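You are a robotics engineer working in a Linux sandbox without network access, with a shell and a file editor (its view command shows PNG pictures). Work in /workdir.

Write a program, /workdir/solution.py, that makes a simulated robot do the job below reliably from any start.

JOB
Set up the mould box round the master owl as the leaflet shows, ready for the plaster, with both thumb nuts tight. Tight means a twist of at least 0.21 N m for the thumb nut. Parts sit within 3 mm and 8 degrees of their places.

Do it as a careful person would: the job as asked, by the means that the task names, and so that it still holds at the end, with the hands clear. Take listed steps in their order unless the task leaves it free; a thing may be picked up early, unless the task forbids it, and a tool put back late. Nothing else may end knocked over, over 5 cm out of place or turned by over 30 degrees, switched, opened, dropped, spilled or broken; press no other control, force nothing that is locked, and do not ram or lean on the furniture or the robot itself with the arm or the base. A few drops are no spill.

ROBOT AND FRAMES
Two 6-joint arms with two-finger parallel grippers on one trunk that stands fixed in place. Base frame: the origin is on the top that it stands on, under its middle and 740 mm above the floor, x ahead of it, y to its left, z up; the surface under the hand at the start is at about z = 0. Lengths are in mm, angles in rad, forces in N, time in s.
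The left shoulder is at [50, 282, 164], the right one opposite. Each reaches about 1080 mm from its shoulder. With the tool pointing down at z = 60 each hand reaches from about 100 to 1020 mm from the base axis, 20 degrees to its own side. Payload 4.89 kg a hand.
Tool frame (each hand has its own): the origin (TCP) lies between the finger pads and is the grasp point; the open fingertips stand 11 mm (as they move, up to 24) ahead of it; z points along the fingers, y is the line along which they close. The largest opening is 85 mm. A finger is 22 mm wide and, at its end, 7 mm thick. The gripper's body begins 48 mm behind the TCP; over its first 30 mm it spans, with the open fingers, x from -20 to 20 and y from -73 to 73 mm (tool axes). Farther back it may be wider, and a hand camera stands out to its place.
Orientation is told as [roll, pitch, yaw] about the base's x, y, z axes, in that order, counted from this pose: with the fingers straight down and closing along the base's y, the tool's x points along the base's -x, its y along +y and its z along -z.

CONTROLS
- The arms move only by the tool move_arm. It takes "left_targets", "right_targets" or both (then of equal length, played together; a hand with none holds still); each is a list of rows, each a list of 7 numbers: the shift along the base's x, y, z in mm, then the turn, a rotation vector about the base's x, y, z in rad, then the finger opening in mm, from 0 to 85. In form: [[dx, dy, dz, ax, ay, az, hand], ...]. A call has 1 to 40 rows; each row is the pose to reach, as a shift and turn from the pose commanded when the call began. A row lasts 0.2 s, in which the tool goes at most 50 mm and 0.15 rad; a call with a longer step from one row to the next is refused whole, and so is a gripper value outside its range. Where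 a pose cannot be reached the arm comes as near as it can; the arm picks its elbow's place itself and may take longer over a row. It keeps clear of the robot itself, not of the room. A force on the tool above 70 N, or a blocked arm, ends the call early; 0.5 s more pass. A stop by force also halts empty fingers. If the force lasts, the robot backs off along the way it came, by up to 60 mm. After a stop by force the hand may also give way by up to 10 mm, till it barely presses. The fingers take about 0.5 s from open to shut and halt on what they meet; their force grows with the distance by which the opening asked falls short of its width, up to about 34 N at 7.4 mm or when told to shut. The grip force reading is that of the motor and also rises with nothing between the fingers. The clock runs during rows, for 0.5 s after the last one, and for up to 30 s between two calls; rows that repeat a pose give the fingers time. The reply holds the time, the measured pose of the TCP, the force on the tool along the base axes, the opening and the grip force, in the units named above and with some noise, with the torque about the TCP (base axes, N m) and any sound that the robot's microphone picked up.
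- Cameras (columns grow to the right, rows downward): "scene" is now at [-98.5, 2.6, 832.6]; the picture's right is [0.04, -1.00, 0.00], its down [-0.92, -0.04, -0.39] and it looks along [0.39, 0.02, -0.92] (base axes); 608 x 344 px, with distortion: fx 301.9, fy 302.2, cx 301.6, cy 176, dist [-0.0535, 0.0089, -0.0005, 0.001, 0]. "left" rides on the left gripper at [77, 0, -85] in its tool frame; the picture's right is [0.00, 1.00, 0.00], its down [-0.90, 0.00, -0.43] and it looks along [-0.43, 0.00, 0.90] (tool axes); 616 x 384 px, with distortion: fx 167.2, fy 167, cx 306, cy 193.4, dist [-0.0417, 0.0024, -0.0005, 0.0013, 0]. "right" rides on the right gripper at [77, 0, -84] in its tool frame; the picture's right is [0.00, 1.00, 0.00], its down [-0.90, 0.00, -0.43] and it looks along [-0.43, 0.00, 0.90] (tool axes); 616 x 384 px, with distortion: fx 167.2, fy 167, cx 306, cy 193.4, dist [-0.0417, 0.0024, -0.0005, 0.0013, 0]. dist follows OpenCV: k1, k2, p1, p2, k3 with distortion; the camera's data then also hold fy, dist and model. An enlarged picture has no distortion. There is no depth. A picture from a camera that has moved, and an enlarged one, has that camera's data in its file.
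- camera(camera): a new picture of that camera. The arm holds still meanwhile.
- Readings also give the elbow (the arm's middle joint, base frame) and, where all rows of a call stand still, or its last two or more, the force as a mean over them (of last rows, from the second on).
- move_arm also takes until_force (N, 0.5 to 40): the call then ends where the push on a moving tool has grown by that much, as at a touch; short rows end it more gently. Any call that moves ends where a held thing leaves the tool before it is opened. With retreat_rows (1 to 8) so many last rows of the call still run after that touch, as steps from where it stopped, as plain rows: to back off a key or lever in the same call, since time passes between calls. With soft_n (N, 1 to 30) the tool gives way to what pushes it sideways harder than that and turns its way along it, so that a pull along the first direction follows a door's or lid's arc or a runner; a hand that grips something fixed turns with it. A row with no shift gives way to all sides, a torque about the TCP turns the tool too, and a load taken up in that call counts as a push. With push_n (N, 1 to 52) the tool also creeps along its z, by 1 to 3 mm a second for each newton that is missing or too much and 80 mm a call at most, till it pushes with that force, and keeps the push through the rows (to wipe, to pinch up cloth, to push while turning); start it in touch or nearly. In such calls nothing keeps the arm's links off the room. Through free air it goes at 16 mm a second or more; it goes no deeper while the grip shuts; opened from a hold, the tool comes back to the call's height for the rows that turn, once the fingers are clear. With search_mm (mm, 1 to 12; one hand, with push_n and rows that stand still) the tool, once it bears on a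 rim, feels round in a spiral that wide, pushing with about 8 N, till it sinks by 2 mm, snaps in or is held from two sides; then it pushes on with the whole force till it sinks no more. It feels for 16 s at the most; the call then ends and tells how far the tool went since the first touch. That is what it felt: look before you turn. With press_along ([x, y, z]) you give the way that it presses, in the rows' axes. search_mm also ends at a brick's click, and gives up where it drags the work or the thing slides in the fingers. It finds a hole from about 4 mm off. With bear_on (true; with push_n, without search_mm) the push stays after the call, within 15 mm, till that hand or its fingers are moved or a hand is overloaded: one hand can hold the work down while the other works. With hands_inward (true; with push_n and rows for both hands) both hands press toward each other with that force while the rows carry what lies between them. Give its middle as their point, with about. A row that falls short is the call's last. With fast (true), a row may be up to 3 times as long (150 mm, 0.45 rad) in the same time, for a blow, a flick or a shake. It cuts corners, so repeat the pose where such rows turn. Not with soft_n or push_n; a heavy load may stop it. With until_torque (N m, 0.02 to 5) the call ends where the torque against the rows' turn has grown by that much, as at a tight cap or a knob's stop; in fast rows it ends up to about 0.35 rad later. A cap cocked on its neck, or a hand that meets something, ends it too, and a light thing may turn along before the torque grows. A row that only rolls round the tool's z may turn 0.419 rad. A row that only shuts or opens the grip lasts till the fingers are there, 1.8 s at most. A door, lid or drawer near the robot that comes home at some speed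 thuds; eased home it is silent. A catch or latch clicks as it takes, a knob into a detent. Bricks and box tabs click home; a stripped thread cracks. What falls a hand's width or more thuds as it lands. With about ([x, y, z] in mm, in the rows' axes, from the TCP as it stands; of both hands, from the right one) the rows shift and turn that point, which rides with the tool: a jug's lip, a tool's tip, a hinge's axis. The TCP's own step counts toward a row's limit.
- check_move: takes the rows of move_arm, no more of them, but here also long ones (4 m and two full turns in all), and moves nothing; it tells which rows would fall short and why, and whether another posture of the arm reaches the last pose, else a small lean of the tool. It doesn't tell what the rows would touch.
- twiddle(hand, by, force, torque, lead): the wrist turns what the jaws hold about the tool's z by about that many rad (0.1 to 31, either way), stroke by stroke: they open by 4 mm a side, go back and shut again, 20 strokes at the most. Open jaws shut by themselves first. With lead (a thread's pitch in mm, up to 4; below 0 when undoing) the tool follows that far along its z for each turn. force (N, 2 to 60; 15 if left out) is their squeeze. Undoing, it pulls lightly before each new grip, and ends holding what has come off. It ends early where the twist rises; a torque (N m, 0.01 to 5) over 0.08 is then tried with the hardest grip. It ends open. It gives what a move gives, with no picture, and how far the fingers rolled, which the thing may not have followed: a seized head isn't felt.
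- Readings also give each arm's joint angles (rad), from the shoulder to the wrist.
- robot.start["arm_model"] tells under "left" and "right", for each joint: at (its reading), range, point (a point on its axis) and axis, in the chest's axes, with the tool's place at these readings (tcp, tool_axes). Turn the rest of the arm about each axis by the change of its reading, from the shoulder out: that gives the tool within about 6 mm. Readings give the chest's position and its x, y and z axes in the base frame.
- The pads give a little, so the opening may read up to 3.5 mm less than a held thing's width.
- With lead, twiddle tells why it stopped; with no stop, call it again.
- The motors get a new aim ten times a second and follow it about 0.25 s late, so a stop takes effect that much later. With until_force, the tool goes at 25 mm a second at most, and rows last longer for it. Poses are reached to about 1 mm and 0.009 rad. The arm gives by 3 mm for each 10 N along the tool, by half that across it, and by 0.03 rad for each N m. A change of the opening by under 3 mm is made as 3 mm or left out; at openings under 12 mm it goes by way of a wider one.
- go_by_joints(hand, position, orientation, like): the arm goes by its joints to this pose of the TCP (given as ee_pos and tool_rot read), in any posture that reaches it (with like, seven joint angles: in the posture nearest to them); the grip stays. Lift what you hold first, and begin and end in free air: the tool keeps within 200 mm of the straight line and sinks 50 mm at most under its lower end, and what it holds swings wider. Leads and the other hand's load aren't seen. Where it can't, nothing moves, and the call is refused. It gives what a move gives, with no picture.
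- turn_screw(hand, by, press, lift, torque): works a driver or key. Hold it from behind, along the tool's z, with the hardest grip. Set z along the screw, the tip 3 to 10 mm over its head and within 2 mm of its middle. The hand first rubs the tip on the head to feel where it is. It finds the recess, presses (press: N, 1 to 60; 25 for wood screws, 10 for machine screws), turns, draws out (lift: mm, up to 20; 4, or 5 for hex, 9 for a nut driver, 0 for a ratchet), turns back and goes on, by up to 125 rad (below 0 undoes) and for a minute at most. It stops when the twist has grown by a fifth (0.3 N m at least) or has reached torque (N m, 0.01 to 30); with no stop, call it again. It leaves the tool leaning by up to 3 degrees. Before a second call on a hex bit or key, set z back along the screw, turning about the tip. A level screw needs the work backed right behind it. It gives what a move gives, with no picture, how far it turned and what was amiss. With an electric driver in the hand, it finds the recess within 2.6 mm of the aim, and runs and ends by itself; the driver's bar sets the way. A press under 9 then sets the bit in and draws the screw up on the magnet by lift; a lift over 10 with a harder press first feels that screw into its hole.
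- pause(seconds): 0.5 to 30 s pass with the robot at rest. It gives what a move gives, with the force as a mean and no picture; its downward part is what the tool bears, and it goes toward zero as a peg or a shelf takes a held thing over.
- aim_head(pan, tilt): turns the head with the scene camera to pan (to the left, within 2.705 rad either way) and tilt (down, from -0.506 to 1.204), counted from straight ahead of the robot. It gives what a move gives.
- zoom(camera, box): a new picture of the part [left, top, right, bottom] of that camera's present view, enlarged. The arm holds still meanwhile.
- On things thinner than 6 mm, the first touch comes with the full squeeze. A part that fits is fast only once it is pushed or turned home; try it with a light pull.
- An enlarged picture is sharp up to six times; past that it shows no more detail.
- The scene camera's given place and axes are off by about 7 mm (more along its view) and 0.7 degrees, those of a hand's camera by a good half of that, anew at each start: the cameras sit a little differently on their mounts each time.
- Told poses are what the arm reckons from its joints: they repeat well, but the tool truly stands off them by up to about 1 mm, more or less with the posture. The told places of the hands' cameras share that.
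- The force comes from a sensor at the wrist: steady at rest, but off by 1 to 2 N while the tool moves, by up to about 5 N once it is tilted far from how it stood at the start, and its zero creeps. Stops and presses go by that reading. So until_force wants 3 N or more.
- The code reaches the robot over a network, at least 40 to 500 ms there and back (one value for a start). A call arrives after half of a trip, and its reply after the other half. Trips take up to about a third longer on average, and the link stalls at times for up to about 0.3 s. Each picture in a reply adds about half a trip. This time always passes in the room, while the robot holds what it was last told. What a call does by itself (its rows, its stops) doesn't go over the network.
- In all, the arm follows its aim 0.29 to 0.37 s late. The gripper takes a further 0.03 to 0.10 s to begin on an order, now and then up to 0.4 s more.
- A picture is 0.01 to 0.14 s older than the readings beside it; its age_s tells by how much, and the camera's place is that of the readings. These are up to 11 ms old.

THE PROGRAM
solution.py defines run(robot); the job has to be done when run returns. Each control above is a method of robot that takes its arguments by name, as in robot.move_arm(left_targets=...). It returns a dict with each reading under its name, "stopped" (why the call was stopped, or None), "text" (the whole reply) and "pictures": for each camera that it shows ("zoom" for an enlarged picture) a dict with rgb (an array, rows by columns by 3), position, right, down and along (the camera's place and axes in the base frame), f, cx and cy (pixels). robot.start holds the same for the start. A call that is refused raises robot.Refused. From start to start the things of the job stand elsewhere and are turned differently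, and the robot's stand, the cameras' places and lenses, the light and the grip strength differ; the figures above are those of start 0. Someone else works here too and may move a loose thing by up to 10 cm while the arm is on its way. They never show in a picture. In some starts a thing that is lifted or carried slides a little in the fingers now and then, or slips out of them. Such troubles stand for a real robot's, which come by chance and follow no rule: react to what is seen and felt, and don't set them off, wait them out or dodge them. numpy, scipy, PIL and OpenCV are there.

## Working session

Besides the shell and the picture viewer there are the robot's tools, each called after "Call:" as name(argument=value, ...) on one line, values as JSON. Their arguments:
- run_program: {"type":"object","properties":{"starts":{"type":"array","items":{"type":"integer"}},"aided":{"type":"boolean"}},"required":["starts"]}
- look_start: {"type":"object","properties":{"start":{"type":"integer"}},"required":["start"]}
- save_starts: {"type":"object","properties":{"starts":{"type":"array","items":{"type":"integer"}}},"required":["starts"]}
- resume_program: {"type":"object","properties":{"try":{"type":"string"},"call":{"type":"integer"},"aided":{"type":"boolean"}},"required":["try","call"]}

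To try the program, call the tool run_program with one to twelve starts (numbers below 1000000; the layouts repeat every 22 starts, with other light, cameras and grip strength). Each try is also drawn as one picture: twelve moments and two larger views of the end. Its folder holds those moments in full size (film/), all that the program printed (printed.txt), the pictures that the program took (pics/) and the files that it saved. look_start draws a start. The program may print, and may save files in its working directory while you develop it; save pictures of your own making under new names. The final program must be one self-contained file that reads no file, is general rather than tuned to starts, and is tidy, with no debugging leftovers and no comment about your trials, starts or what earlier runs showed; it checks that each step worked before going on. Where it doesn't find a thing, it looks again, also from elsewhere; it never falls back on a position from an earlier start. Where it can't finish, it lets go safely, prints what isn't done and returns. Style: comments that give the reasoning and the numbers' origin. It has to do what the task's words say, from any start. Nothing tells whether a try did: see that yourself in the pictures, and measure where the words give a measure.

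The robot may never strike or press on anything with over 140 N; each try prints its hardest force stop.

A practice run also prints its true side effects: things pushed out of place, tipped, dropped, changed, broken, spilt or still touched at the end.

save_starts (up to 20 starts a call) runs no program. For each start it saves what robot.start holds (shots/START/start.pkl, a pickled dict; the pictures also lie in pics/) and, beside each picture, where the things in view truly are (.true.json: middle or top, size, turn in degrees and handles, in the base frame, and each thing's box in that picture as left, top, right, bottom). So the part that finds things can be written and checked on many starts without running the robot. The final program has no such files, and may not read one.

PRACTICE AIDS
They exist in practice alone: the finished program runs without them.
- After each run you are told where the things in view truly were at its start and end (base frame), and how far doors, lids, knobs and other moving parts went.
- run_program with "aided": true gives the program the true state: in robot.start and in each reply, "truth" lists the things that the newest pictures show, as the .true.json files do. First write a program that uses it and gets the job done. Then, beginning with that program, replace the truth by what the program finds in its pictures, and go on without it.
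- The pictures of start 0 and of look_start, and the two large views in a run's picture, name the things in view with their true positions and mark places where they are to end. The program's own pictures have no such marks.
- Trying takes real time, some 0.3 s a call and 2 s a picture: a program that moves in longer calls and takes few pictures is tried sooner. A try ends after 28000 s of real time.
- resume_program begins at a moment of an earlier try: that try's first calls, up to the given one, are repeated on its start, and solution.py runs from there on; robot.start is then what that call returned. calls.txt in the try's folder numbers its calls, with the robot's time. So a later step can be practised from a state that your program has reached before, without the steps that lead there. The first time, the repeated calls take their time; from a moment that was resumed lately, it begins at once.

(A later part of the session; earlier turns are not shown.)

```bash
cd /workdir/dev; cat g_rig.py
```

```text
# ----------------------------------------------------------------------------
# The robot: readings, pictures and moves that keep clear of all that is known.
# ----------------------------------------------------------------------------

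class Trouble(Exception):
    """A step did not work out; it may be tried again."""


# The robot stops by itself short of its own links, taking the hand as open whatever it holds.
# These balls and margins were fitted to what check_move allows.
GUARD = np.array([(0, 41, -6, 4), (0, -41, -6, 4), (0, 62, -66, 20), (0, -62, -66, 20),
                  (0, 0, -63, 35), (0, 0, -124, 52), (73, 0, -106, 14)], float)
LINK_MARGIN, LINK_MARGINS = 42.0, dict(foot=36.0, column=30.0, shoulder=15.0)
MAST_MARGIN, MAST_FOOT_MARGIN = 36.0, 20.0      # of the arm, and of the hand
ROOM_MARGIN = 12.0              # to walls, leaflet and mast, whose places are known to some 5 mm
TRAVEL_MARGIN = 20.0            # to things, on the way, where rows cut corners
TRAVEL_HEIGHT = 50.0            # over the owl, the tallest thing that may lie about unnoticed
TRAVEL_MARGINS = (3.0, TRAVEL_MARGIN, TRAVEL_HEIGHT)
PAD_GIVE = 4.5                  # the opening is told to read up to 3.5 mm under a held thing's width
ROWS = 22                       # to a call: they turn by less than half a turn, where rotation vectors jump
LEVERS = np.array([700, 700, 600, 350, 300, 100])       # mm that the hand moves for each rad of a joint


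def guarded(links_, less=0.0):
    return [(name, a, b, radius + LINK_MARGINS.get(name, LINK_MARGIN) - less) for name, a, b, radius in links_]


def whole_arm(hand, q):
    """The links' capsules and, as very short ones, the hand's guard."""
    balls = carried(tool_poses(hand, q), GUARD).transpose(1, 0, 2)
    return capsules(hand, q) + [("hand", ball[:, :3], ball[:, :3] + 1e-3, ball[0, 3]) for ball in balls]


class Arm:
    def __init__(self, hand, start):
        self.hand = hand
        self.read(start)
        self.opening, self.held, self.grip, self.gripped = 85.0, None, None, 0.0
        self.lens = start["pictures"][hand]
        self.camera = inv(self.tool) @ camera_pose(self.lens)
        self.mount = np.eye(4)      # the camera's true pose, counted from the told one

    def read(self, reply):
        position, turn, joints, self.width = (
            reply[f"{self.hand}_{name}"] for name in ("ee_pos", "tool_rot", "joint angles", "grip_width"))
        self.tool = pose(position, Rotation.from_euler("xyz", turn).as_rotvec()) @ TOOL_DOWN
        self.q = np.delete(joints, 2)       # the third of the seven readings is no joint

    @property
    def widest(self):
        """The opening at which the fingers hide least of the picture."""
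        return self.opening if self.held else 85.0

    def balls(self, opening=None):
        """The hand with what it holds."""
        balls = hand_balls(self.opening if opening is None else opening)
        if self.held:
            balls = np.vstack([balls, carried(self.grip[None], self.held.kind.balls)[0]])
        return balls


class Rig:
    def __init__(self, robot):
        self.robot = robot
        self.arms = {hand: Arm(hand, robot.start) for hand in SIDE}
        self.scene_lens, self.scene_error = robot.start["pictures"]["scene"], np.eye(4)
        self.things, self.walls = [], []
        self.mishaps = []       # (arm, tool pose) at which something went wrong
        self.random = np.random.default_rng(0)

    def other(self, arm):
        return self.arms["left" if arm.hand == "right" else "right"]

    def call(self, control, **arguments):
        try:
            reply = getattr(self.robot, control)(**arguments)
        except self.robot.Refused as refusal:
            raise Trouble(f"{control} was refused: {refusal}") from None
        for arm in self.arms.values():
            if arm.hand + "_ee_pos" in reply:
                arm.read(reply)
            if arm.held:
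                arm.held.T = arm.tool @ arm.grip
                if arm.width < arm.gripped - PAD_GIVE:
                    part, arm.held = arm.held, None
                    self.lose(part)
                    raise Trouble(f"the {part.kind.name} slipped out of the hand")
        return reply

    # What is known of the things.

    def riders(self, host):
        return [thing for thing in self.things if thing.host is host]

    def place(self, thing, T):
        thing.T = T
        for rider in self.riders(thing):
            rider.T = None if T is None else T @ rider.berth

    def lose(self, thing):
        thing.last_place, thing.host = thing.T[:3, 3] * (1, 1, 0), None
        self.place(thing, None)

    def placed(self, but=None):
        """The things whose place is known and that are in no hand."""
        held = [arm.held for arm in self.arms.values()]
        return [thing for thing in self.things if thing.T is not None and thing is not but and thing not in held]

    # Pictures.

    def block_robot(self, view, slack):
        joints, openings = ({hand: getattr(arm, name) for hand, arm in self.arms.items()} for name in ("q", "width"))
        view.blocked = view.outline(robot_pieces(joints, openings, view.eye, slack)) | (view.rgb.max(2) == 0)
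        return view

    def zoom(self, camera, lens, T, points, tiles=1):
        """Enlarged pictures that together show these points from the camera pose T."""
        c = apply(inv(T), points)
        ideal = np.clip(c[:, :2] / np.maximum(c[:, 2:], 10), -2.2, 2.2)
        square = (ideal ** 2).sum(1, keepdims=True)
        pixels = ideal * (1 + lens["dist"][0] * square + lens["dist"][1] * square ** 2) * lens["f"]
        size, least = np.array(lens["rgb"].shape[1::-1]), np.array([64, 40])
        pixels = np.clip(pixels + (lens["cx"], lens["cy"]), 0, size)
        span = np.maximum(np.ptp(pixels, axis=0), least)
        low = np.clip((pixels.min(0) + pixels.max(0) - span) / 2, 0, size - span)
        boxes = [np.r_[np.floor(low + span * tile / tiles), np.ceil(low + span * np.add(tile, 1) / tiles)]
                 for tile in itertools.product(range(tiles), repeat=2)]
        return [self.call("zoom", camera=camera, box=np.minimum(b, np.r_[size, size]).astype(int).tolist())
                ["pictures"]["zoom"] for b in boxes]

    def hand_view(self, arm, points):
        """An enlarged picture of those of the points that the gripper does not hide."""
        camera = arm.tool @ arm.camera @ arm.mount
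        whole = self.block_robot(View(arm.lens["rgb"], camera, arm.lens["f"], (arm.lens["cx"], arm.lens["cy"])), 0.004)
        shown = whole.at(~whole.blocked, points)
        picture, = self.zoom(arm.hand, arm.lens, camera, points[shown] if shown.any() else points)
        view = View(picture["rgb"], camera_pose(picture) @ arm.mount, picture["f"], (picture["cx"], picture["cy"]))
        return self.block_robot(view, 0.004)

    def scene_view(self, points):
        """Three by three enlarged pictures, put together: about one pixel to the millimetre.
        They all look the same way and differ only in scale and centre."""
        tiles = self.zoom("scene", self.scene_lens, camera_pose(self.scene_lens), points, tiles=3)
        f = np.median([tile["f"] for tile in tiles])
        lows = [-np.array([tile["cx"], tile["cy"]]) * f / tile["f"] for tile in tiles]
        highs = [low + np.array(tile["rgb"].shape[1::-1]) * f / tile["f"] for low, tile in zip(lows, tiles)]
        corner = np.min(lows, 0)
        width, height = (np.max(highs, 0) - corner).astype(int)
        rgb = np.zeros((height, width, 3), np.uint8)
        for low, tile in zip(lows, tiles):
            cv2.warpAffine(tile["rgb"], np.c_[np.eye(2) * f / tile["f"], low - corner], (width, height), rgb,
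                           cv2.INTER_LINEAR, cv2.BORDER_TRANSPARENT)
        return self.block_robot(View(rgb, self.scene_error @ camera_pose(tiles[0]), f, -corner), 0.014)

    # Clearances: how many mm are left beyond the margin, for each row of joint angles.

    def obstacles(self, but=None):
        """What has to be passed with a wide berth, and what the fingers may come close to."""
        room, things = self.walls + MAST, []
        for thing in self.placed(but):
            (room if thing.kind is LEAFLET else things).extend(moved(thing.T, thing.kind.shape.boxes))
        return Boxes(room), Boxes(things)

    @staticmethod
    def clearance(hand, q, balls, obstacles):
        """Columns: the arm to the room and to itself; the hand to things; the hand's height."""
        room, things = obstacles
        parts = capsules(hand, q)
        tools = tool_poses(hand, q)
        links_, held, guard = link_balls(stout(parts[2:])), carried(tools, balls), carried(tools, GUARD)
        own = np.minimum.reduce([link_gap(np.hstack([guard, link_balls(parts[7:])]), guarded(parts[:4])),
                                 Boxes(MAST).gap(link_balls(parts[3:6])) - MAST_MARGIN,
                                 Boxes(MAST[:1]).gap(guard) - MAST_FOOT_MARGIN])
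        wide = np.minimum.reduce([room.gap(links_), things.gap(links_), room.gap(held), link_gap(held, parts[:6]),
                                  (links_[..., 2] - links_[..., 3]).min(1)])
        return np.c_[np.minimum(own, wide - ROOM_MARGIN), things.gap(held),
                     (held[..., 2] - held[..., 3]).min(1)]

    def apart(self, arm, q, balls, other_q):
        """The clearance to the other arm when that stands at other_q."""
        other = self.other(arm)
        mine, its = whole_arm(arm.hand, q), whole_arm(other.hand, other_q)
        my_hand = carried(tool_poses(arm.hand, q), balls)
        its_hand = carried(tool_poses(other.hand, other_q), other.balls())
        # Of two links' margins, the smaller one counts.
        return np.minimum.reduce([link_gap(link_balls(guarded(mine[2:], LINK_MARGIN)), guarded(its)),
                                  link_gap(my_hand, its) - ROOM_MARGIN, link_gap(its_hand, mine) - ROOM_MARGIN])

    # Ways from one posture to another.

    def route(self, arm, goal, opening, wary):
        """Joint angles to pass through: straight, else over the top, else by a random search.
        The margins to the room and the robot are widened by `wary`."""
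        obstacles, balls, other_q = self.obstacles(), arm.balls(opening), self.other(arm).q
        ends = np.array([arm.q, goal])

        def spare(q):
            return (np.c_[self.clearance(arm.hand, q, balls, obstacles), self.apart(arm, q, balls, other_q)]
                    - (wary, TRAVEL_MARGIN, TRAVEL_HEIGHT, wary))

        # An end may lie within the margins; the way then has to leave them steadily or straight up.
        at_ends = np.minimum(spare(ends), 0) - 0.5
        if at_ends[1, [0, 3]].min() + wary < -ROOM_MARGIN:
            raise Trouble("there is no room for the arm at its goal")

        def free(a, b, steadily=0.1):
            q = np.linspace(a, b, int(np.abs((b - a) * LEVERS).max() / 12) + 2)
            gone = np.abs((q[:, None] - ends) * LEVERS).max(2)
            allowed = np.minimum((at_ends + steadily * gone[..., None]).min(1), 0)
            return all((spare(q[i::4]) >= allowed[i::4]).all() for i in (2, 0, 1, 3) if i < len(q))

        if free(*ends):
            return list(ends)
        tools = tool_poses(arm.hand, ends)
        for height in (160, 220, 300, 400):
            over = joints_for(arm.hand, [shifted(T, UP * max(height - T[2, 3], 0)) for T in tools])
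            way = [ends[0], *over, ends[1]]
            if not np.isnan(over).any() and all(map(free, way, way[1:], (0, 0.1, 0))):
                return way
        return self.random_route(ends, free)

    def random_route(self, ends, free):
        """Grows a tree of free steps from each end until they meet (RRT-Connect), then cuts it short."""
        trees = [[[end]] for end in ends]       # each branch is held as its whole way from the root

        def grow(tree, aim):
            way = min(tree, key=lambda way: np.linalg.norm((aim - way[-1]) * LEVERS))
            step = way[-1] + (aim - way[-1]) * min(1, 150 / max(np.linalg.norm((aim - way[-1]) * LEVERS), 1e-9))
            if free(way[-1], step):
                tree.append(way + [step])
                return tree[-1]
            return None

        for i in range(600):
            aim = self.random.normal(ends[self.random.integers(2)], (0.5, 0.4, 0.4, 0.4, 0.15, 0.8))
            mine = grow(trees[i % 2], np.clip(aim, JOINT_LOW, JOINT_HIGH))
            while mine and (theirs := grow(trees[1 - i % 2], mine[-1])):
                if np.allclose(theirs[-1], mine[-1]):
                    rest = (mine + theirs[::-1])[::-1 if i % 2 else 1]
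                    way = rest[:1]
                    while len(rest) > 1:
                        rest = rest[next((j for j in range(len(rest) - 1, 1, -1) if free(rest[0], rest[j])), 1):]
                        way.append(rest[0])
                    return way
        raise Trouble("no free way was found")

    # Moves.

    @staticmethod
    def rows(arm, start, poses):
        targets = [[*(T[:3, 3] - start[:3, 3]), *turn_of(T @ inv(start)), arm.opening] for T in poses]
        return {arm.hand + "_targets": np.round(targets, 5).tolist()}

    def follow(self, arm, poses, opening=None, **options):
        """Takes the tool through poses that are at most a row apart; returns the last reply.
        The rows count from the measured pose, which takes up the arm's own small error."""
        arm.opening = arm.opening if opening is None else opening
        start = arm.tool
        while poses:
            stretch, poses = poses[:ROWS], poses[ROWS:]
            reply = self.call("move_arm", **self.rows(arm, start, stretch), **options)
            if reply["stopped"]:
                break
            start = stretch[-1]
        return reply

    def line(self, arm, goal, step=40.0, **options):
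        rows = int(max(distance(arm.tool, goal) / step, angle(arm.tool, goal) / 0.13)) + 1
        return self.follow(arm, [blend(arm.tool, goal, i / rows) for i in range(1, rows + 1)] + [goal], **options)

    def arrive(self, arm, goal, reply):
        if reply["stopped"] or distance(arm.tool, goal) > 6 or angle(arm.tool, goal) > 0.04:
            raise Trouble(f"the {arm.hand} arm did not get there: {reply['stopped']}")

    def move(self, arm, goal, **options):
        """A straight move through free air."""
        self.arrive(arm, goal, self.line(arm, goal, **options))

    def travel(self, arm, goal, opening=None, then=()):
        """Goes round all obstacles to these joint angles. The robot has to agree to each stretch,
        and to the poses `then` after the last, since it strays from a way that it cannot follow."""
        for wary in (0, 20):
            way, poses = self.route(arm, goal, max(arm.width, opening or 0), wary), []
            for a, b in zip(way, way[1:]):
                fine = tool_poses(arm.hand, np.linspace(a, b, 11))
                rows = 10 * max(max(distance(A, B) / 45, angle(A, B) / 0.135) for A, B in zip(fine, fine[1:]))
                rows = int(max(rows, np.abs(b - a).max() / 0.2)) + 1
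                # Each corner is repeated, so that the arm, which lags, does not cut it.
                poses += [*tool_poses(arm.hand, np.linspace(a, b, rows + 1)[1:]), fine[-1]]
            while self.allowed(arm, (poses + list(then))[:ROWS]):
                stretch, poses = poses[:ROWS], poses[ROWS:]
                self.arrive(arm, stretch[-1], self.follow(arm, stretch, opening))
                if not poses:
                    return
        raise Trouble(f"the {arm.hand} arm would come too near the robot itself")

    def allowed(self, arm, poses):
        return "would meet" not in self.call("check_move", **self.rows(arm, arm.tool, poses))["text"]

    def set_fingers(self, arm, opening):
        return self.follow(arm, [arm.tool], opening)

    def withdraw(self):
        """Lifts each hand that is down among the things, by 50 mm or as far as the arm has room."""
        for arm in self.arms.values():
            way = [shifted(arm.tool, step * (UP if arm.held else -arm.tool[:3, 2])) for step in range(0, 51, 10)]
            q = joints_for(arm.hand, way)
            q = q[np.logical_and.accumulate(~np.isnan(q).any(1))]
            if arm.tool[2, 3] < BOX_TOP + 60 and len(q):
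                room = self.clearance(arm.hand, q, arm.balls(), self.obstacles())[:, 0]
                steps = np.logical_and.accumulate(room >= min(room[0], 0) - 1).sum()
                self.line(arm, way[steps - 1], until_force=15)

    def parking(self, arm):
        """Postures for an idle arm, the handiest first: raised, with the tool down and swung outward;
        bolt upright, which clears the table round its foot; swung inward, over the other arm's way."""
        folded = [(pan, -0.1, 1.6, 1.5, PI / 2, 0) for pan in (-0.45, -0.2, -0.05, 0.1, -0.9, -1.4, 0.4, 0.8)]
        upright = [(pan, -0.15, 0.5, 0.35, PI / 2, 0) for pan in (0, -0.6, 0.6, -1.2, 1.2, -1.8, 1.8, -2.3, -2.8)]
        q = np.array(folded[:6] + upright + folded[6:])
        spare = self.clearance(arm.hand, q, arm.balls(), self.obstacles())
        return q[(spare > (8, TRAVEL_MARGIN, TRAVEL_HEIGHT)).all(1)]

    def park(self, arm, *clear_of):
        """Parks an arm clear of the other one, as that stands now and in the postures `clear_of`."""
        parks = self.parking(arm)
        for other_q in (self.other(arm).q, *clear_of):
            parks = parks[self.apart(arm, parks, arm.balls(), other_q) > 0] if len(parks) else parks
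        for q in parks[:1]:
            self.reach(arm, q)

    def park_both(self):
        """An arm may have to wait for the other before it can take its handiest park."""
        for hand in (*SIDE, *SIDE):
            self.park(self.arms[hand])

    def reach(self, arm, q):
        if np.abs(q - arm.q).max() > 0.03:
            self.travel(arm, q)

    def go(self, arm, q, park, opening=None, then=()):
        """Sends the other arm to `park` and this one to q; if this one is in the way, it yields first."""
        if self.apart(arm, arm.q[None], arm.balls(), park)[0] < 0:
            self.park(arm, park)
        self.reach(self.other(arm), park)
        self.travel(arm, q, opening, then)
```

```bash
cd /workdir/dev; cat h_look.py
```

```text
# ----------------------------------------------------------------------------
# Looking: the table, the cameras' errors, the search for things, and close looks.
# ----------------------------------------------------------------------------

def around(thing, margin):
    """Points that frame a thing with a margin."""
    return (apply(thing.T, thing.kind.shape.points[::5])[:, None] + CUBE * (margin, margin, 1)).reshape(-1, 3)


def on_table(thing):
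    return abs(apply(thing.T, thing.kind.shape.cloud)[:, 2].min()) < 1


class Looker(Rig):
    CELL = 10.0     # the table is mapped in cells this wide, to know where no camera has looked yet

    def __init__(self, robot):
        super().__init__(robot)
        self.parts = parts_in_order()
        self.leaflet, self.base, self.rack, self.block = (Thing(kind) for kind in (LEAFLET, BASE, RACK, BLOCK))
        self.things = [self.leaflet, self.base, self.rack, self.block] + self.parts
        boards = [part for part in self.parts if part.kind in BOARDS]
        for board, slot in zip(boards, RACK_SLOTS):
            board.host, board.berth = self.rack, slot
        self.set_table((-110, -660), (780, 700))       # as far as the arms could reach on it
        self.walls = []

    def set_table(self, low, high):
        """The table stands in a corner, with walls along its far and its left edge."""
        self.table = np.array([low[:2], high[:2]], float)
        self.walls = [box((high[0], 2000), (-2000, 2000), (-800, 2000)),
                      box((-2000, 2000), (high[1], 2000), (-800, 2000))]

    def table_corners(self):
        return brick(*self.table.T, (0, 0))

    def occluders(self, *but):
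        return [(thing.kind.shape, thing.T) for thing in self.things if thing.T is not None and thing not in but]

    def bare_table(self, view, *but):
        """The pixels that show the table, or something on it that is not known yet."""
        ground = view.on_level(np.indices(view.size[::-1])[::-1].transpose(1, 2, 0), 0)[..., :2]
        free = ((ground > self.table[0]) & (ground < self.table[1] + 15)).all(2) & ~view.blocked
        for shape, T in self.occluders(*but):
            if view.inside(view.project(apply(T, shape.points[::20])), -30).any():
                body = view.outline([apply(T, piece) for piece in shape.pieces])
                free &= ~grown(body, min(2 * view.pixels_per_mm(T[:3, 3]), 12))
        return free

    def first_look(self):
        """Finds the table, the base and the leaflet, which is in the arms' way.
        Until it has them, the arms move only between parks, which are higher than the leaflet."""
        self.call("aim_head", pan=0.0, tilt=1.17)       # nearly as far down as the head goes
        self.scene_lens = self.call("camera", camera="scene")["pictures"]["scene"]
        reach = self.table_corners()
        for attempt in range(4):
            view = self.scene_view(reach)
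            if self.base.T is not None or self.find_table(view):
                self.survey(view)
            if self.leaflet.T is not None:
                return
            for arm in self.arms.values():
                parks = self.parking(arm)
                self.reach(arm, parks[2 * attempt % len(parks)])
        if self.base.T is None:
            raise Trouble("the base is nowhere to be seen")

    def find_table(self, view):
        """Finds the table's edges and the base, and from the base the scene camera's height and tilt."""
        colours = Colours(view, ~view.blocked)
        # The table is the largest plain patch of its colour; the floor is like it, but patterned.
        plain = (np.hypot(colours.red, colours.yellow) < 0.06) & ~view.blocked
        _, labels, stats, _ = cv2.connectedComponentsWithStats((~grown(~plain, 4)).astype(np.uint8))
        pixels = np.argwhere(grown(labels == 1 + stats[1:, 4].argmax(), 4))[::5, ::-1]
        self.set_table(*np.percentile(view.on_level(pixels, 0), (0.03, 99.97), axis=0))
        for _, _, T in spot([BASE], 1, view, colours, self.bare_table(view), (), level=(10, 0.015, 0.015)):
            self.base.T = levelled(T)
            self.scene_error = self.base.T @ inv(T)
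            view.T = self.scene_error @ view.T
            self.set_table(*np.percentile(view.on_level(pixels, 0), (0.03, 99.97), axis=0))
            self.forget_cover()
        return self.base.T is not None

    def forget_cover(self):
        x, y = (np.arange(low + 15, high - 15, self.CELL) for low, high in self.table.T)
        self.cells = np.stack(np.meshgrid(x, y, [0.0], indexing="ij"), -1)[:, :, 0]
        self.unseen = np.ones(self.cells.shape[:2], bool)

    def missing(self):
        return [thing for thing in self.things if thing.T is None]

    def survey(self, view):
        """Looks for all missing things in a view, the large ones first."""
        free = self.bare_table(view)
        colours = Colours(view, free)
        for kinds in ([LEAFLET], [BASE], [RACK], CLAYS, [PLUG], [BLOCK], [CLAW], [STUD], [OWL], [NUT]):
            wanted = [thing for thing in self.missing() if thing.kind in kinds and not thing.host]
            riders = self.riders(wanted[0]) if wanted else []
            sought = [loaded(wanted[0], riders)] if riders else kinds
            tipped = any(thing.last_place is not None for thing in wanted)      # all things start upright
            for _, kind, T in spot(sought, len(wanted), view, colours, free, self.occluders(), tipped):
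                if thing := next((thing for thing in wanted if thing.T is None and (riders or thing.kind is kind)), None):
                    self.place(thing, T)
        for board in self.missing():
            if board.kind in BOARDS and not board.host:
                self.find_fallen(board, view, colours)
        clear = ~grown(~free, min(10 * view.pixels_per_mm(view.on_level(view.size / 2, 0)), 25))
        self.unseen &= ~view.at(clear, self.cells.reshape(-1, 3)).reshape(self.unseen.shape)

    def find_fallen(self, board, view, colours):
        """Looks for a board out of its slot. It may lie on other things, and may have pushed the
        other boards aslant; only those, the owl and the leaflet can be mistaken for it."""
        for other in self.placed():
            if other.host is self.rack:
                T, edges = self.refit(other, view)
                if edges > 0.6:
                    other.T, other.berth = T, inv(self.rack.T) @ T
        free = self.bare_table(view, *(thing for thing in self.things if thing.kind not in (*BOARDS, OWL, LEAFLET)))
        for _, _, board.T in spot([board.kind], 1, view, colours, free, self.occluders(), True, LOOSE):
            break

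    def search(self, wanted, near=None, anew=False):
        """Looks until the wanted things are found: round the point `near`, then with the scene
        camera, then with the hands at each patch of the table that no camera has shown yet."""
        def done():
            return all(thing.T is not None for thing in wanted)

        if anew:
            self.forget_cover()
        if near is not None:
            self.look_at(near)
        if not done():
            self.park_both()
            self.survey(self.scene_view(self.table_corners()))
        for _ in range(14):
            if done():
                return
            balls = np.c_[self.cells.reshape(-1, 3) + 8 * UP, np.zeros(self.unseen.size)][:, None]
            feet = [link for hand in SIDE for link in capsules(hand, np.zeros(6))[:1]]
            gaps = np.minimum.reduce([boxes.gap(balls) for boxes in self.obstacles()] + [link_gap(balls, feet)])
            patches = cv2.GaussianBlur((self.unseen & (gaps > 14).reshape(self.unseen.shape)).astype(float), (0, 0), 2)
            if patches.max() < 0.25:
                break
            # The nearer to where a thing was last seen, or else to the base, the likelier.
            likely = self.base.T[:3, 3] if wanted[0].last_place is None else wanted[0].last_place
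            away = np.linalg.norm(self.cells - likely, axis=2)
            target = self.cells.reshape(-1, 3)[((patches > 0.2) * patches * np.exp(-away / 250)).argmax()]
            self.look_at(target)
            self.unseen &= np.linalg.norm(self.cells - target, axis=2) > 35
        if not done():
            raise Trouble("not found: " + ", ".join(thing.kind.name for thing in wanted if thing.T is None))

    def posture(self, arm, q, balls, merit, squeeze=0.0):
        """Of rows of postures q (n, k, 6), the one of most merit for which the other arm can
        make room. Returns (merit, its index, the other arm's posture) or None."""
        other, best = self.other(arm), None
        parks = self.parking(other)
        # A park costs more the less handy it is, and the present one costs nothing.
        costs = ((np.abs(parks - other.q).max(1) > 0.03) * (0.5 + 0.2 * np.arange(len(parks)))
                 + self.ill_luck(other, tool_poses(other.hand, parks), 45))
        for i in np.argsort(-merit)[:12]:
            if merit[i] == -np.inf or (best and merit[i] < best[0]):
                break
            for j in np.argsort(costs):
                if self.apart(arm, q[i], balls, parks[j]).min() > -squeeze:
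                    best = max(best or (-np.inf,), (merit[i] - costs[j], i, parks[j]), key=lambda b: b[0])
                    break
        return best

    def lookout(self, arm, tools, target):
        """Of these tool poses, the handiest from which the camera has a free sight of the target."""
        q = joints_for(arm.hand, tools)
        q = q[~np.isnan(q).any(1)]
        if not len(q):
            return None
        obstacles, balls = self.obstacles(), arm.balls(arm.widest)
        safe = (self.clearance(arm.hand, q, balls, obstacles) > TRAVEL_MARGINS).all(1)
        merit = (np.minimum(self.sight_gap(arm, q, target, obstacles), 30) / 10 - self.effort(arm, q)
                 - self.ill_luck(arm, tool_poses(arm.hand, q), 90))
        best = self.posture(arm, q[:, None], balls, np.where(safe, merit, -np.inf))
        return best and (best[0], arm, q[best[1]], best[2])

    def sight_gap(self, arm, q, target, obstacles):
        """How far the line from the hand's camera to a point passes by everything else."""
        eyes = (tool_poses(arm.hand, q) @ arm.camera)[:, None, :3, 3]
        line = target + 25 * UP + (eyes - target - 25 * UP) * np.linspace(0.05, 0.9, 12)[:, None]
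        line = np.concatenate([line, np.zeros((*line.shape[:2], 1))], 2)
        other = self.other(arm)
        links_ = capsules(arm.hand, q)[:4] + capsules(other.hand, other.q)[:3]
        return np.minimum.reduce([boxes.gap(line) for boxes in obstacles] + [link_gap(line, links_)])

    def ill_luck(self, arm, tools, radius):
        """A cost for each tool pose: high if something went wrong at one like it, low if just near it."""
        return np.array([sum(6 if angle(T, tool) < 0.2 else 1 for who, T in self.mishaps
                             if who is arm and distance(T, tool) < radius) for tool in tools])

    @staticmethod
    def effort(arm, q):
        return np.linalg.norm((q - arm.q) * LEVERS, axis=1) / 500

    def look_from_above(self, target, heights):
        """Takes whichever hand sees a point best to one of these heights over it; returns that arm."""
        # The camera looks 25 degrees past the fingers, and they hide what is beyond 40.
        tools = [flat(*target[:2], yaw, target[2]) @ pose((77 - back * height, 0, height)) @ TOOL_DOWN
                 for yaw in np.arange(12) * PI / 6 for height in heights for back in (0.1, 0.65)]
        choices = [choice for arm in self.arms.values() if (choice := self.lookout(arm, tools, target))]
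        if not choices:
            raise Trouble("no hand can look there")
        _, arm, q, park = max(choices, key=lambda choice: choice[0])
        self.go(arm, q, park, arm.widest)
        return arm

    def look_at(self, target):
        """Surveys the table round a point, if a hand can get to see it."""
        with contextlib.suppress(Trouble):
            self.survey(self.hand_view(self.look_from_above(target, (180, 280)), ring(*target, 190)))

    def calibrate(self, arm):
        """Measures how the hand's camera really sits. The hand turns on the spot over the base,
        which shows the tool's axis in the camera's frame; a step aside shows the turn about it."""
        x, y = np.clip(self.base.T[0, 3], 240, 380), self.base.T[1, 3]
        middle, sights = flat(x, y, 0, 230), []
        roll = joints_for(arm.hand, middle @ TOOL_DOWN)[0, 5]
        turns = [np.sign(arm.q[5] + 1e-9) * turn for turn in (2.36, 0.79, -0.79, -2.36)]
        for aside, turn in [(0, turn) for turn in turns] + [(-110 * SIDE[arm.hand], turns[-1] / 3)]:
            tool = shifted(middle, (0, aside, 0)) @ TOOL_DOWN @ flat(0, 0, turn - roll)
            if choice := self.lookout(arm, [tool], self.base.T[:3, 3]):
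                self.go(*choice[1:])
                view = self.hand_view(arm, around(self.base, 30))
                free = self.bare_table(view, self.base)
                for _, _, T in spot([BASE], 1, view, Colours(view, free), free, (), level=(8, 0.02, 0.02)):
                    T, _ = fit(BASE.shape, T, view, (9, 9, 9, 0.05, 0.05, 0.05), 1.5, self.occluders(self.base))
                    sights.append((view.T @ inv(arm.mount), view.T, T))
        if len(sights) < 3:
            raise Trouble(f"the {arm.hand} hand did not see the base")
        # The painted owl tells the base's ends apart; most views decide.
        ends = [flat(0, 0, PI * (angle(T, self.base.T) > PI / 2)) for _, _, T in sights]
        flip = flat(0, 0, PI * (np.mean([end[0, 0] for end in ends]) < 0))
        start = levelled(sights[0][2] @ ends[0] @ flip)
        probes = brick((-100, 100), (-60, 60), (PLATE_TOP, BOX_TOP))
        seen = [(told, apply(inv(used) @ T @ end @ flip, probes)) for (told, used, T), end in zip(sights, ends)]

        def unknowns(p):
            return pose(p[:3], p[3:6]), start @ pose((*p[6:8], 0), p[8:])

        def misses(p):
            mount, base = unknowns(p)
            # The mount's errors are told as 4 mm and 0.007 rad; the views agree to about 0.3 mm.
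            return np.r_[np.ravel([apply(told @ mount, points) - apply(base, probes) for told, points in seen]),
                         p[:3] / 8, p[3:6] / 0.01, p[8:10] / 0.002]

        result = least_squares(misses, np.zeros(11), x_scale="jac")
        if np.abs(result.fun[:-8]).max() > 2.5:
            raise Trouble("the views of the base do not agree")
        arm.mount, base = unknowns(result.x)
        return levelled(base), flip

    def align_scene(self, base, flip):
        """Moves the scene camera, and all that it found, to agree with a hand's view of the base."""
        change = base @ inv(self.base.T @ flip)
        self.scene_error = change @ self.scene_error
        for thing in self.placed():
            thing.T = change @ thing.T
        self.base.T = base
        # Each wall is taken at its place beside the work.
        edges = apply(change, [(self.table[0, 0], 0, 0), (200, self.table[0, 1], 0),
                               (self.table[1, 0], 0, 0), (200, self.table[1, 1], 0)])
        self.set_table(np.diag(edges[:2]), np.diag(edges[2:]))

    def sight(self, arm, thing):
        """Measures a thing's pose from close by; where it is not there, its pose becomes unknown."""
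        view = self.hand_view(arm, around(thing, 22))
        kind, others = thing.kind, self.occluders(thing)
        if on_table(thing) and kind not in BOARDS:
            doubt, found = (3, 3, *LEVEL, 0.1), []
            T, edges = best_fit(kind.shape, [thing.T], view, doubt, 2.5, others)
            if edges < 0.85:
                free = self.bare_table(view, thing)
                found = [T for _, _, T in spot([kind], 2, view, Colours(view, free), free, others, tipped=True)]
                found.sort(key=lambda T: distance(T, thing.T))
                T, edges = best_fit(kind.shape, [thing.T] + found, view, doubt, 2.5, others)
            edges += 0.15 * bool(found)         # its colour speaks for it too
        else:
            T, edges = self.refit(thing, view)
            edges -= 0.2 * (kind.shape.way(T, thing.T) > 5)     # seen edge on, boards are easily mistaken
        if edges > 0.6:
            thing.T = T
        elif not (thing.host and self.find_again(thing.host) > 8):
            self.lose(thing)

    def refit(self, thing, view):
        """The pose of a thing that rests on others, and the share of its edges that the view bears out.
        A board may stand anywhere along its slot, and lean in it by up to 0.16 rad."""
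        shape, others = thing.kind.shape, self.occluders(thing)
        shifts = sorted(itertools.product(range(-35, 36, 5), (0, 4, -4, 8, -8)), key=lambda s: np.hypot(s[0], 4 * s[1]))
        guesses = [thing.T @ flat(x, y) for x, y in shifts]
        guesses[1:1] = [thing.T @ pose(turn=roll * X) for roll in (0.08, -0.08, 0.16, -0.16)]
        T, edges = best_fit(shape, guesses, view, (3, 3, 0.3, 0.01, 0.003, 0.03), 2.5, others, thing.T)
        if edges > 0.85:
            return T, edges
        return max((T, edges), best_fit(shape, [T, thing.T], view, (4, 4, *LOOSE, 0.1), 4, others), key=lambda f: f[1])

    def find_again(self, host):
        """Looks whether the base or the rack has been moved; returns by how much."""
        before = host.T
        self.lose(host)
        with contextlib.suppress(Trouble):
            self.search([host], anew=True)
        found = before if host.T is None else host.T
        # Under its load the base looks much the same from both ends; nobody turns it round.
        found = found @ flat(0, 0, PI * (host is self.base and angle(found, before) > PI / 2))
        self.place(host, found)
        return host.kind.shape.way(found, before)

    def sight_base(self, arm):
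        """Measures the base anew, as this hand sees it from here."""
        view = self.hand_view(arm, around(self.base, 6))
        start = levelled(self.base.T)
        guesses = [start @ flat(x, y) for x in (0, 5, -5) for y in (0, 5, -5)]
        T, edges = best_fit(BASE.shape, guesses, view, (3, 3, 0.7, 0.002, 0.002, 0.02), 2.5, self.occluders(self.base))
        if edges < 0.55:
            self.mishaps.append((arm, arm.tool))
            self.withdraw()
            self.find_again(self.base)
            raise Trouble("the base was not seen where it had been")
        self.place(self.base, T)

    def sight_held(self, arm, by=None):
        """Measures how the part sits in the hand, as that hand sees it or the other one, `by`.
        The pads fix it sideways, but it may slide or swivel."""
        part = arm.held
        view = self.hand_view(by or arm, around(part, 8))
        doubt = (3, 3, 3, 0.1, 0.1, 0.03) if by else (1.5, 0.5, 0.6, 0.005, 0.025, 0.1 if part.kind is NUT else 0.012)
        slips = [pose()] + [pose((x, 0, z), (0, swivel, 0))
                            for z in (0, 4, 8) for x in (0, 4, -4, 8, -8) for swivel in (0, 0.15, -0.15)][1:]
        T, edges = best_fit(part.kind.shape, [arm.tool @ slip @ arm.grip for slip in slips], view, doubt,
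                            4 if by else 2.5, (), arm.tool)
        if edges < 0.62:
            raise Trouble(f"the {part.kind.name} cannot be made out in the hand")
        arm.grip, part.T = inv(arm.tool) @ T, T
```

```bash
cd /workdir/dev; head -260 i_job.py
```

```text
# ----------------------------------------------------------------------------
# Planning: which hand takes a part, how, and where it can set it down.
# ----------------------------------------------------------------------------

HOVER = 70.0            # from this far back along the tool a part lies in the middle of the picture
CLEAR = 50.0            # from this far above its seat it can be checked past the fingers
LEANS = (0.0, 0.26, 0.52, 0.78, 1.0)
SQUEEZES = (0.0, 5.0)   # where nothing else will do, the wide margins are cut by this much
SLOPE = 0.6             # a steeper line of closing would put the lower finger into the table
SHOVE = 45.0            # a board pushed this far past its neighbour has room for the fingers at its end
RELEASE = 7.0           # the fingers open by this much to let go
TWIST = 0.3             # N m: the 0.21 that is asked for, plus three times the sensor's noise


# tool: its pose in the part's frame; cost: the fingers' distance from the part's middle, plus as much for other faults.
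Grasp = namedtuple("Grasp", "tool width cost")


def grasps(kind, lean, T, rest):
    """The ways to hold a part that lies at T, with the hand leaning so far about the line along which
    it closes: to seat the part or, if a `rest` is given, to set it down on the table that way up."""
    down, middle = -T[2, :3], kind.shape.middle
    flips = (1,) if kind.period == ROUND and abs(down[2]) > 0.99 else (1, -1)
    # A part that is only to be got out of a tight place may be taken by the pads' edges.
    shifts = (0, 7, -7) if rest is not None and lies_alike(T, rest) else (0,)
    for (x, y, height, width, axis), flip, turn, shift in itertools.product(kind.grips, flips, {lean, -lean}, shifts):
        across = flip * axis
        if abs(across @ down) > SLOPE:
            continue
        if rest is None:
            along = apply(pose(turn=turn * across), -UP)
            tip, floors = np.array([x, y, height], float), [(np.eye(4), height)]
        else:
            along = apply(pose(turn=turn * across), unit(down - down @ across * across))
            tip = (x, y, height if axis[2] else middle[2]) + 6 * along + shift * np.cross(across, down)
            floors = [(T, 2), (rest, 2)]
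        tool = tool_axes(across, along)
        # The open fingers' lowest corner is raised to the least height that it may have.
        ends = apply(tool, brick((-11, 11), (-width / 2 - 15, width / 2 + 15), (0, 0)))
        for lying, least in floors:
            up = lying[2, :3] - lying[2, :3] @ across * across
            tip = tip + up / max(up @ up, 0.1) * max(least - apply(lying, tip + ends)[:, 2].min(), 0)
        tool[:3, 3] = tip - tip_reach(width) * along
        if all(can_hold(lying @ tool, width) for lying, _ in floors):
            yield Grasp(tool, width, np.linalg.norm((x, y) - middle[:2]) + 4 * abs(shift))


def tool_axes(across, along):
    tool = np.eye(4)
    tool[:3, :3] = np.c_[np.cross(across, along), across, along]
    return tool


def fallen_grasps(kind, lean, T, things):
    """The ways to hold a fallen board anywhere along its length: by its faces, or else by its long edges.
    Where one of those edges lies on the table, the pads take them aslant, by two corners."""
    corners_ = kind.shape.cloud - kind.shape.middle
    # roll: round the board's length, from its top edge; bite: how far the fingertips pass the first touch;
    # aside: how far from the board's middle the wrist has to be, to leave room for the other hand.
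    ways = [(0, 20, 0, 0)] + [(side * PI / 2 + slant, bite, 35, 160 - 10 * bite + 100 * abs(slant))
                              for side in (1, -1) for slant in (0, 0.2, -0.2, 0.4, -0.4) for bite in (10, 6, 4.5)]
    for (roll, bite, aside, cost), flip, turn in itertools.product(ways, (1, -1), {lean, -lean}):
        _, across, inward = (pose(turn=roll * X)[:3, :3] * (1, flip, -1)).T
        wide, deep = corners_ @ across, corners_ @ inward
        depth = bite + max(deep[side * wide > wide.max() - 0.1].min() for side in (1, -1))
        along, width = apply(pose(turn=turn * across), inward), np.ptp(wide)
        for x in np.linspace(-1, 1, 7) * (kind.length / 2 - 10):
            tip = kind.shape.middle + x * X + depth * inward
            tool = shifted(tool_axes(across, along), tip - tip_reach(width) * along)
            if (np.sign(x) * (x - 140 * along[0]) >= aside and can_hold(T @ tool, width, 1)
                    and things.gap(carried((T @ tool)[None], hand_balls(width)))[0] > 0.5):
                yield Grasp(tool, width, abs(x) + cost)


def lies_alike(A, B):
    return A[2, :3] @ B[2, :3] > 0.99


def can_hold(tool, width, slope=SLOPE):
    """Whether the fingers close about level, within the greatest lean, with the hand above the table."""
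    balls = carried(tool[None], hand_balls(width))[0]
    return abs(tool[2, 1]) < slope and -tool[2, 2] > np.cos(1.07) and (balls[:, 2] - balls[:, 3]).min() > 0.5


# index: which of the offered poses; q: the joints at the start of its approach; park: the other arm's.
Stance = namedtuple("Stance", "merit index tool q park")
ANYWHERE = Stance(14, None, None, None, None)       # the merit of a stance on the free table
Pick = namedtuple("Pick", "merit arm grasp opening stance to_seat")


class Planner(Looker):
    def seat_of(self, part):
        return self.base.T @ part.seat

    def stance(self, arm, tools, backs, opening, part, squeeze):
        """The best of these tool poses to work at, each come to from `backs` away, or None."""
        shares = (0, 0.12, 0.3, 0.6, 1)
        q = joints_for(arm.hand, [shifted(T, back * share) for T, back in zip(tools, backs) for share in shares])
        q = q.reshape(len(tools), len(shares), 6)
        index = np.nonzero(np.ptp(q[..., 5], axis=1) < 1)[0]        # also drops those out of reach
        if not len(index):
            return None
        q, balls, obstacles = q[index], hand_balls(opening), self.obstacles(part)
        spare = self.clearance(arm.hand, q.reshape(-1, 6), balls, obstacles).reshape(len(q), -1, 3).min(1)
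        # Room for the fingers counts most; then room for the arm, a free sight and a short way.
        merit = (np.minimum(spare[:, 1], 8) + np.minimum(spare[:, 0], 20) / 5 - self.effort(arm, q[:, -1])
                 + np.minimum(self.sight_gap(arm, q[:, -1], tools[0][:3, 3] - 15 * UP, obstacles), 10) / 4
                 - 8 * np.maximum(np.abs(q[:, 0, 5]) - 2.5, 0) - self.ill_luck(arm, np.array(tools)[index], 45))
        fits = (spare > (-squeeze, 0.8 - squeeze / 5, 0.5)).all(1)
        best = self.posture(arm, q, balls, np.where(fits, merit, -np.inf), squeeze)
        return best and Stance(best[0], index[best[1]], tools[index[best[1]]], q[best[1], -1], best[2])

    def table_stance(self, arm, part, tools, opening, squeeze):
        """The stance for picking up or setting down, which is done along the tool."""
        return self.stance(arm, tools, [-HOVER * tool[:3, 2] for tool in tools], opening, part, squeeze)

    def seating_stance(self, arm, part, tool, width, squeeze):
        """The stance for lowering a part straight into its seat, with the tool at `tool` in its frame."""
        kind = part.kind
        tools = [shifted(self.seat_of(part), kind.drop * UP) @ alike @ tool for alike in kind.alike]
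        return self.stance(arm, tools, [max(kind.entry + 25, CLEAR) * UP] * len(tools), width + RELEASE, part, squeeze)

    def best_pick(self, part, T, rest, squeeze):
        """The best way to pick up a part that lies at T, for its seat or for the `rest` given."""
        kind, picks = part.kind, []
        for lean in LEANS:
            if (rest is None and lean > kind.lean) or any(pick.merit > 20 for pick in picks):
                break
            fallen = rest is not None and kind in BOARDS
            ways = fallen_grasps(kind, lean, T, self.obstacles(part)[1]) if fallen else grasps(kind, lean, T, rest)
            for arm, grasp in itertools.product(self.arms.values(), ways):
                end = self.seating_stance(arm, part, grasp.tool, grasp.width, squeeze) if rest is None else ANYWHERE
                tools = [T @ alike @ grasp.tool for alike in kind.alike if lies_alike(T @ alike, T)]
                for play in ((16, 9, 5) if squeeze else (16, 9)) if end else ():
                    opening = min(grasp.width + play, 85)
                    if kind.shape.gap(carried(grasp.tool[None], hand_balls(opening))[0]) < 0.8:
                        continue
                    if start := self.table_stance(arm, part, tools, opening, squeeze):
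                        # A part swivels less when it is held upright and near its middle.
                        merit = start.merit + end.merit - 8 * lean - grasp.cost / 20 + (play - 16) / 2
                        picks.append(Pick(merit, arm, grasp, opening, start, rest is None))
        return max(picks, key=lambda pick: pick.merit, default=None)

    def onward_pick(self, part, T, squeeze):
        """A pick for the seat or, where the part is not upright, one to roll it towards that. A quarter
        turn is made by taking it with the hand leaning one way and setting it down leaning the other."""
        rests = [rest for rest in part.kind.stages if tilt_of(rest) < tilt_of(T) - 0.3] or [None]
        if part.kind in BOARDS:     # it is seated from any tilt, or handed over
            rests = [None, T]
        return next(filter(None, (self.best_pick(part, T, rest, squeeze) for rest in rests)), None)

    def plan(self, part):
        """An onward pick or, if there is none, one to take the part as it lies; or None."""
        as_it_lies = max(part.kind.rests, key=lambda rest: rest[2, :3] @ part.T[2, :3])
        for squeeze in SQUEEZES:
            if pick := self.onward_pick(part, part.T, squeeze) or self.best_pick(part, part.T, as_it_lies, squeeze):
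                return pick
        return None

    def free_place(self, arm):
        """The nearest free place on the table where the held part can be set down, as upright as
        the grasp allows, and then be taken onward; with the stance for it."""
        part, tool = arm.held, inv(arm.grip)
        rest = next((rest for rest in part.kind.stages if can_hold(rest @ tool, arm.gripped)), np.eye(4))
        centred = flat(*-apply(rest, part.kind.shape.middle)[:2]) @ rest
        cells = self.cells[::3, ::3].reshape(-1, 3)
        # The hands work freely from about 260 mm off the arms' feet and 160 mm off the mast.
        cells = cells[(np.linalg.norm(np.abs(cells[:, :2]) - np.abs(ARM_FOOT[:2]), axis=1) > 260)
                      & (np.linalg.norm(cells, axis=1) > 160) & (np.abs(cells[:, 1]) < 450) & (cells[:, 0] > 50)]
        poses = np.array([[flat(x, y, yaw) @ centred for yaw in np.arange(12) * PI / 6] for x, y, _ in cells])
        balls = carried(poses.reshape(-1, 4, 4), part.kind.balls)
        gaps = np.minimum(*(boxes.gap(balls) for boxes in self.obstacles())).reshape(len(cells), -1)
        costs = np.linalg.norm(cells - part.T[:3, 3], axis=1) - 12 * np.minimum(gaps.max(1), 45)
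        for i in np.argsort(costs)[:40]:
            targets = poses[i][gaps[i] > max(min(gaps[i].max(), 45) - 10, 8)]
            stance = len(targets) and self.table_stance(arm, part, list(targets @ tool), arm.gripped + RELEASE, 0)
            if stance and any(self.onward_pick(part, settled(targets[stance.index]), squeeze) for squeeze in SQUEEZES):
                return targets[stance.index], stance
        raise Trouble(f"there is no free place for the {part.kind.name}")

    def meeting(self, giver):
        """Where the other hand can take the held board so as to seat it.
        Returns the giver's stance, the taker's grasp and the joints at the start of its approach; or None."""
        part, taker, obstacles, choices = giver.held, self.other(giver), self.obstacles(), []
        kind, back = part.kind, pose((0, 0, -HOVER))
        places = np.array([flat(x, 0, yaw, z) for x in (380, 500) for z in (170, 250) for yaw in np.arange(24) * PI / 12])
        for grasp in (grasp for lean in LEANS[:3] for grasp in grasps(kind, lean, np.eye(4), None)):
            end = self.seating_stance(taker, part, grasp.tool, grasp.width, SQUEEZES[-1])
            for alike in kind.alike if end else ():
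                # The board is tilted so that both hands lean equally far.
                mine, its = inv(giver.grip), alike @ grasp.tool
                boards = places @ resting(kind.shape, unit(mine[:3, 2] + its[:3, 2]))
                q = np.stack([joints_for(arm.hand, boards @ tool @ way)
                              for arm, tool in ((giver, mine), (taker, its)) for way in (np.eye(4), back)], 1)
                q = q[np.abs(q[:, ::2] - q[:, 1::2]).max((1, 2)) < 1]       # also drops those out of reach
                if not len(q):
                    continue
                safe = np.all([self.clearance(arm.hand, q[:, i], arm.balls(), obstacles) > TRAVEL_MARGINS
                               for i, arm in enumerate((giver, giver, taker, taker))], axis=(0, 2))
                spare = np.minimum.reduce([self.apart(giver, q[:, i], hand_balls(85), q[:, j])
                                           for i, j in ((0, 2), (0, 3), (1, 2))])
                merit = (end.merit + np.minimum(spare, 20) / 2 - self.effort(giver, q[:, 0])
                         - self.ill_luck(taker, tool_poses(taker.hand, q[:, 2]), 45))
                if best := self.posture(giver, q[:, :1], giver.balls(), np.where(safe & (spare > 0), merit, -np.inf)):
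                    merit, i, park = best
                    stance = Stance(merit, i, tool_poses(giver.hand, q[i, 0])[0], q[i, 0], park)
                    choices.append((stance, grasp._replace(tool=its), q[i, 3]))
        return max(choices, key=lambda choice: choice[0].merit, default=None)

    def shove_for(self, part):
        """How a shut hand can push a board along itself by its end: (arm, stance, way), or None."""
        choices, (_, things) = [], self.obstacles(part)
        for arm, T in itertools.product(self.arms.values(), part.T @ part.kind.alike):
            # The fingers come down 10 mm behind the board, and reach 5 mm under the middle of its end.
            way = unit(T[:3, 0] * (1, 1, 0)) * (SHOVE + 10)
            behind, ahead = (apply(T, part.kind.shape.middle + side * part.kind.length / 2 * X) for side in (-1, 1))
            start = flat(*behind[:2], yaw_of(T), max(behind[2] - 5, 2) + tip_reach(0)) @ flat(-21, 0)
            tools = [start @ flat(0, 0, yaw) @ TOOL_DOWN for yaw in np.arange(4) * PI / 2]
            tools = [tool for tool in tools if self.stance(arm, [shifted(tool, way)], [-way], 0, part, SQUEEZES[-1])]
            if stance := tools and self.table_stance(arm, part, tools, 0, SQUEEZES[-1]):
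                room = things.gap(np.array([[(*(ahead + share * way), 0) for share in (0.5, 1)]]))[0]
                choices.append((stance.merit + room, arm, stance, way))
        return max(choices, key=lambda choice: choice[0])[1:] if choices else None


# ----------------------------------------------------------------------------
# The job: taking each part, seating it and checking it.
# ----------------------------------------------------------------------------

# Where a part is tried, counted from its seat: twice dead on, then along a spiral. The arm's joints move in
# steps, which scatters the hand by 0.4 mm, sight errs by as much again, and the fits have about 0.8 mm of play.
PECKS = np.array([(0, 0)] * 2 + [np.sqrt(k / 5) * np.array([np.cos(2.4 * k), np.sin(2.4 * k)]) for k in range(3, 17)])
BOARD_PECKS = PECKS * (2.5, 0.6)        # the hand sees its board edge on: well across, but badly along it


class Job(Planner):
    def take_stance(self, arm, stance, opening=None):
        """If this fails, both arms' postures stay on the list of mishaps."""
        other = self.other(arm)
        self.mishaps += [(arm, stance.tool), (other, tool_poses(other.hand, stance.park)[0])]
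        self.go(arm, stance.q, stance.park, opening, then=[stance.tool])
        del self.mishaps[-2:]

    def back_off(self, arm, way=None):
        self.move(arm, shifted(arm.tool, -HOVER * arm.tool[:3, 2] if way is None else way), step=20)

    def take(self, part):
        """Picks a part up; returns the pick."""
        sure = False
        for _ in range(6):
            if part.T is None:
                self.search([part], part.last_place, anew=True)
            if not (pick := self.plan(part)):
                self.unblock(part)
                raise Trouble(f"no hand could get at the {part.kind.name}")
            arm, tool, expected = pick.arm, pick.stance.tool, part.T
            self.take_stance(arm, pick.stance, pick.opening)
            if sure:
                break
```

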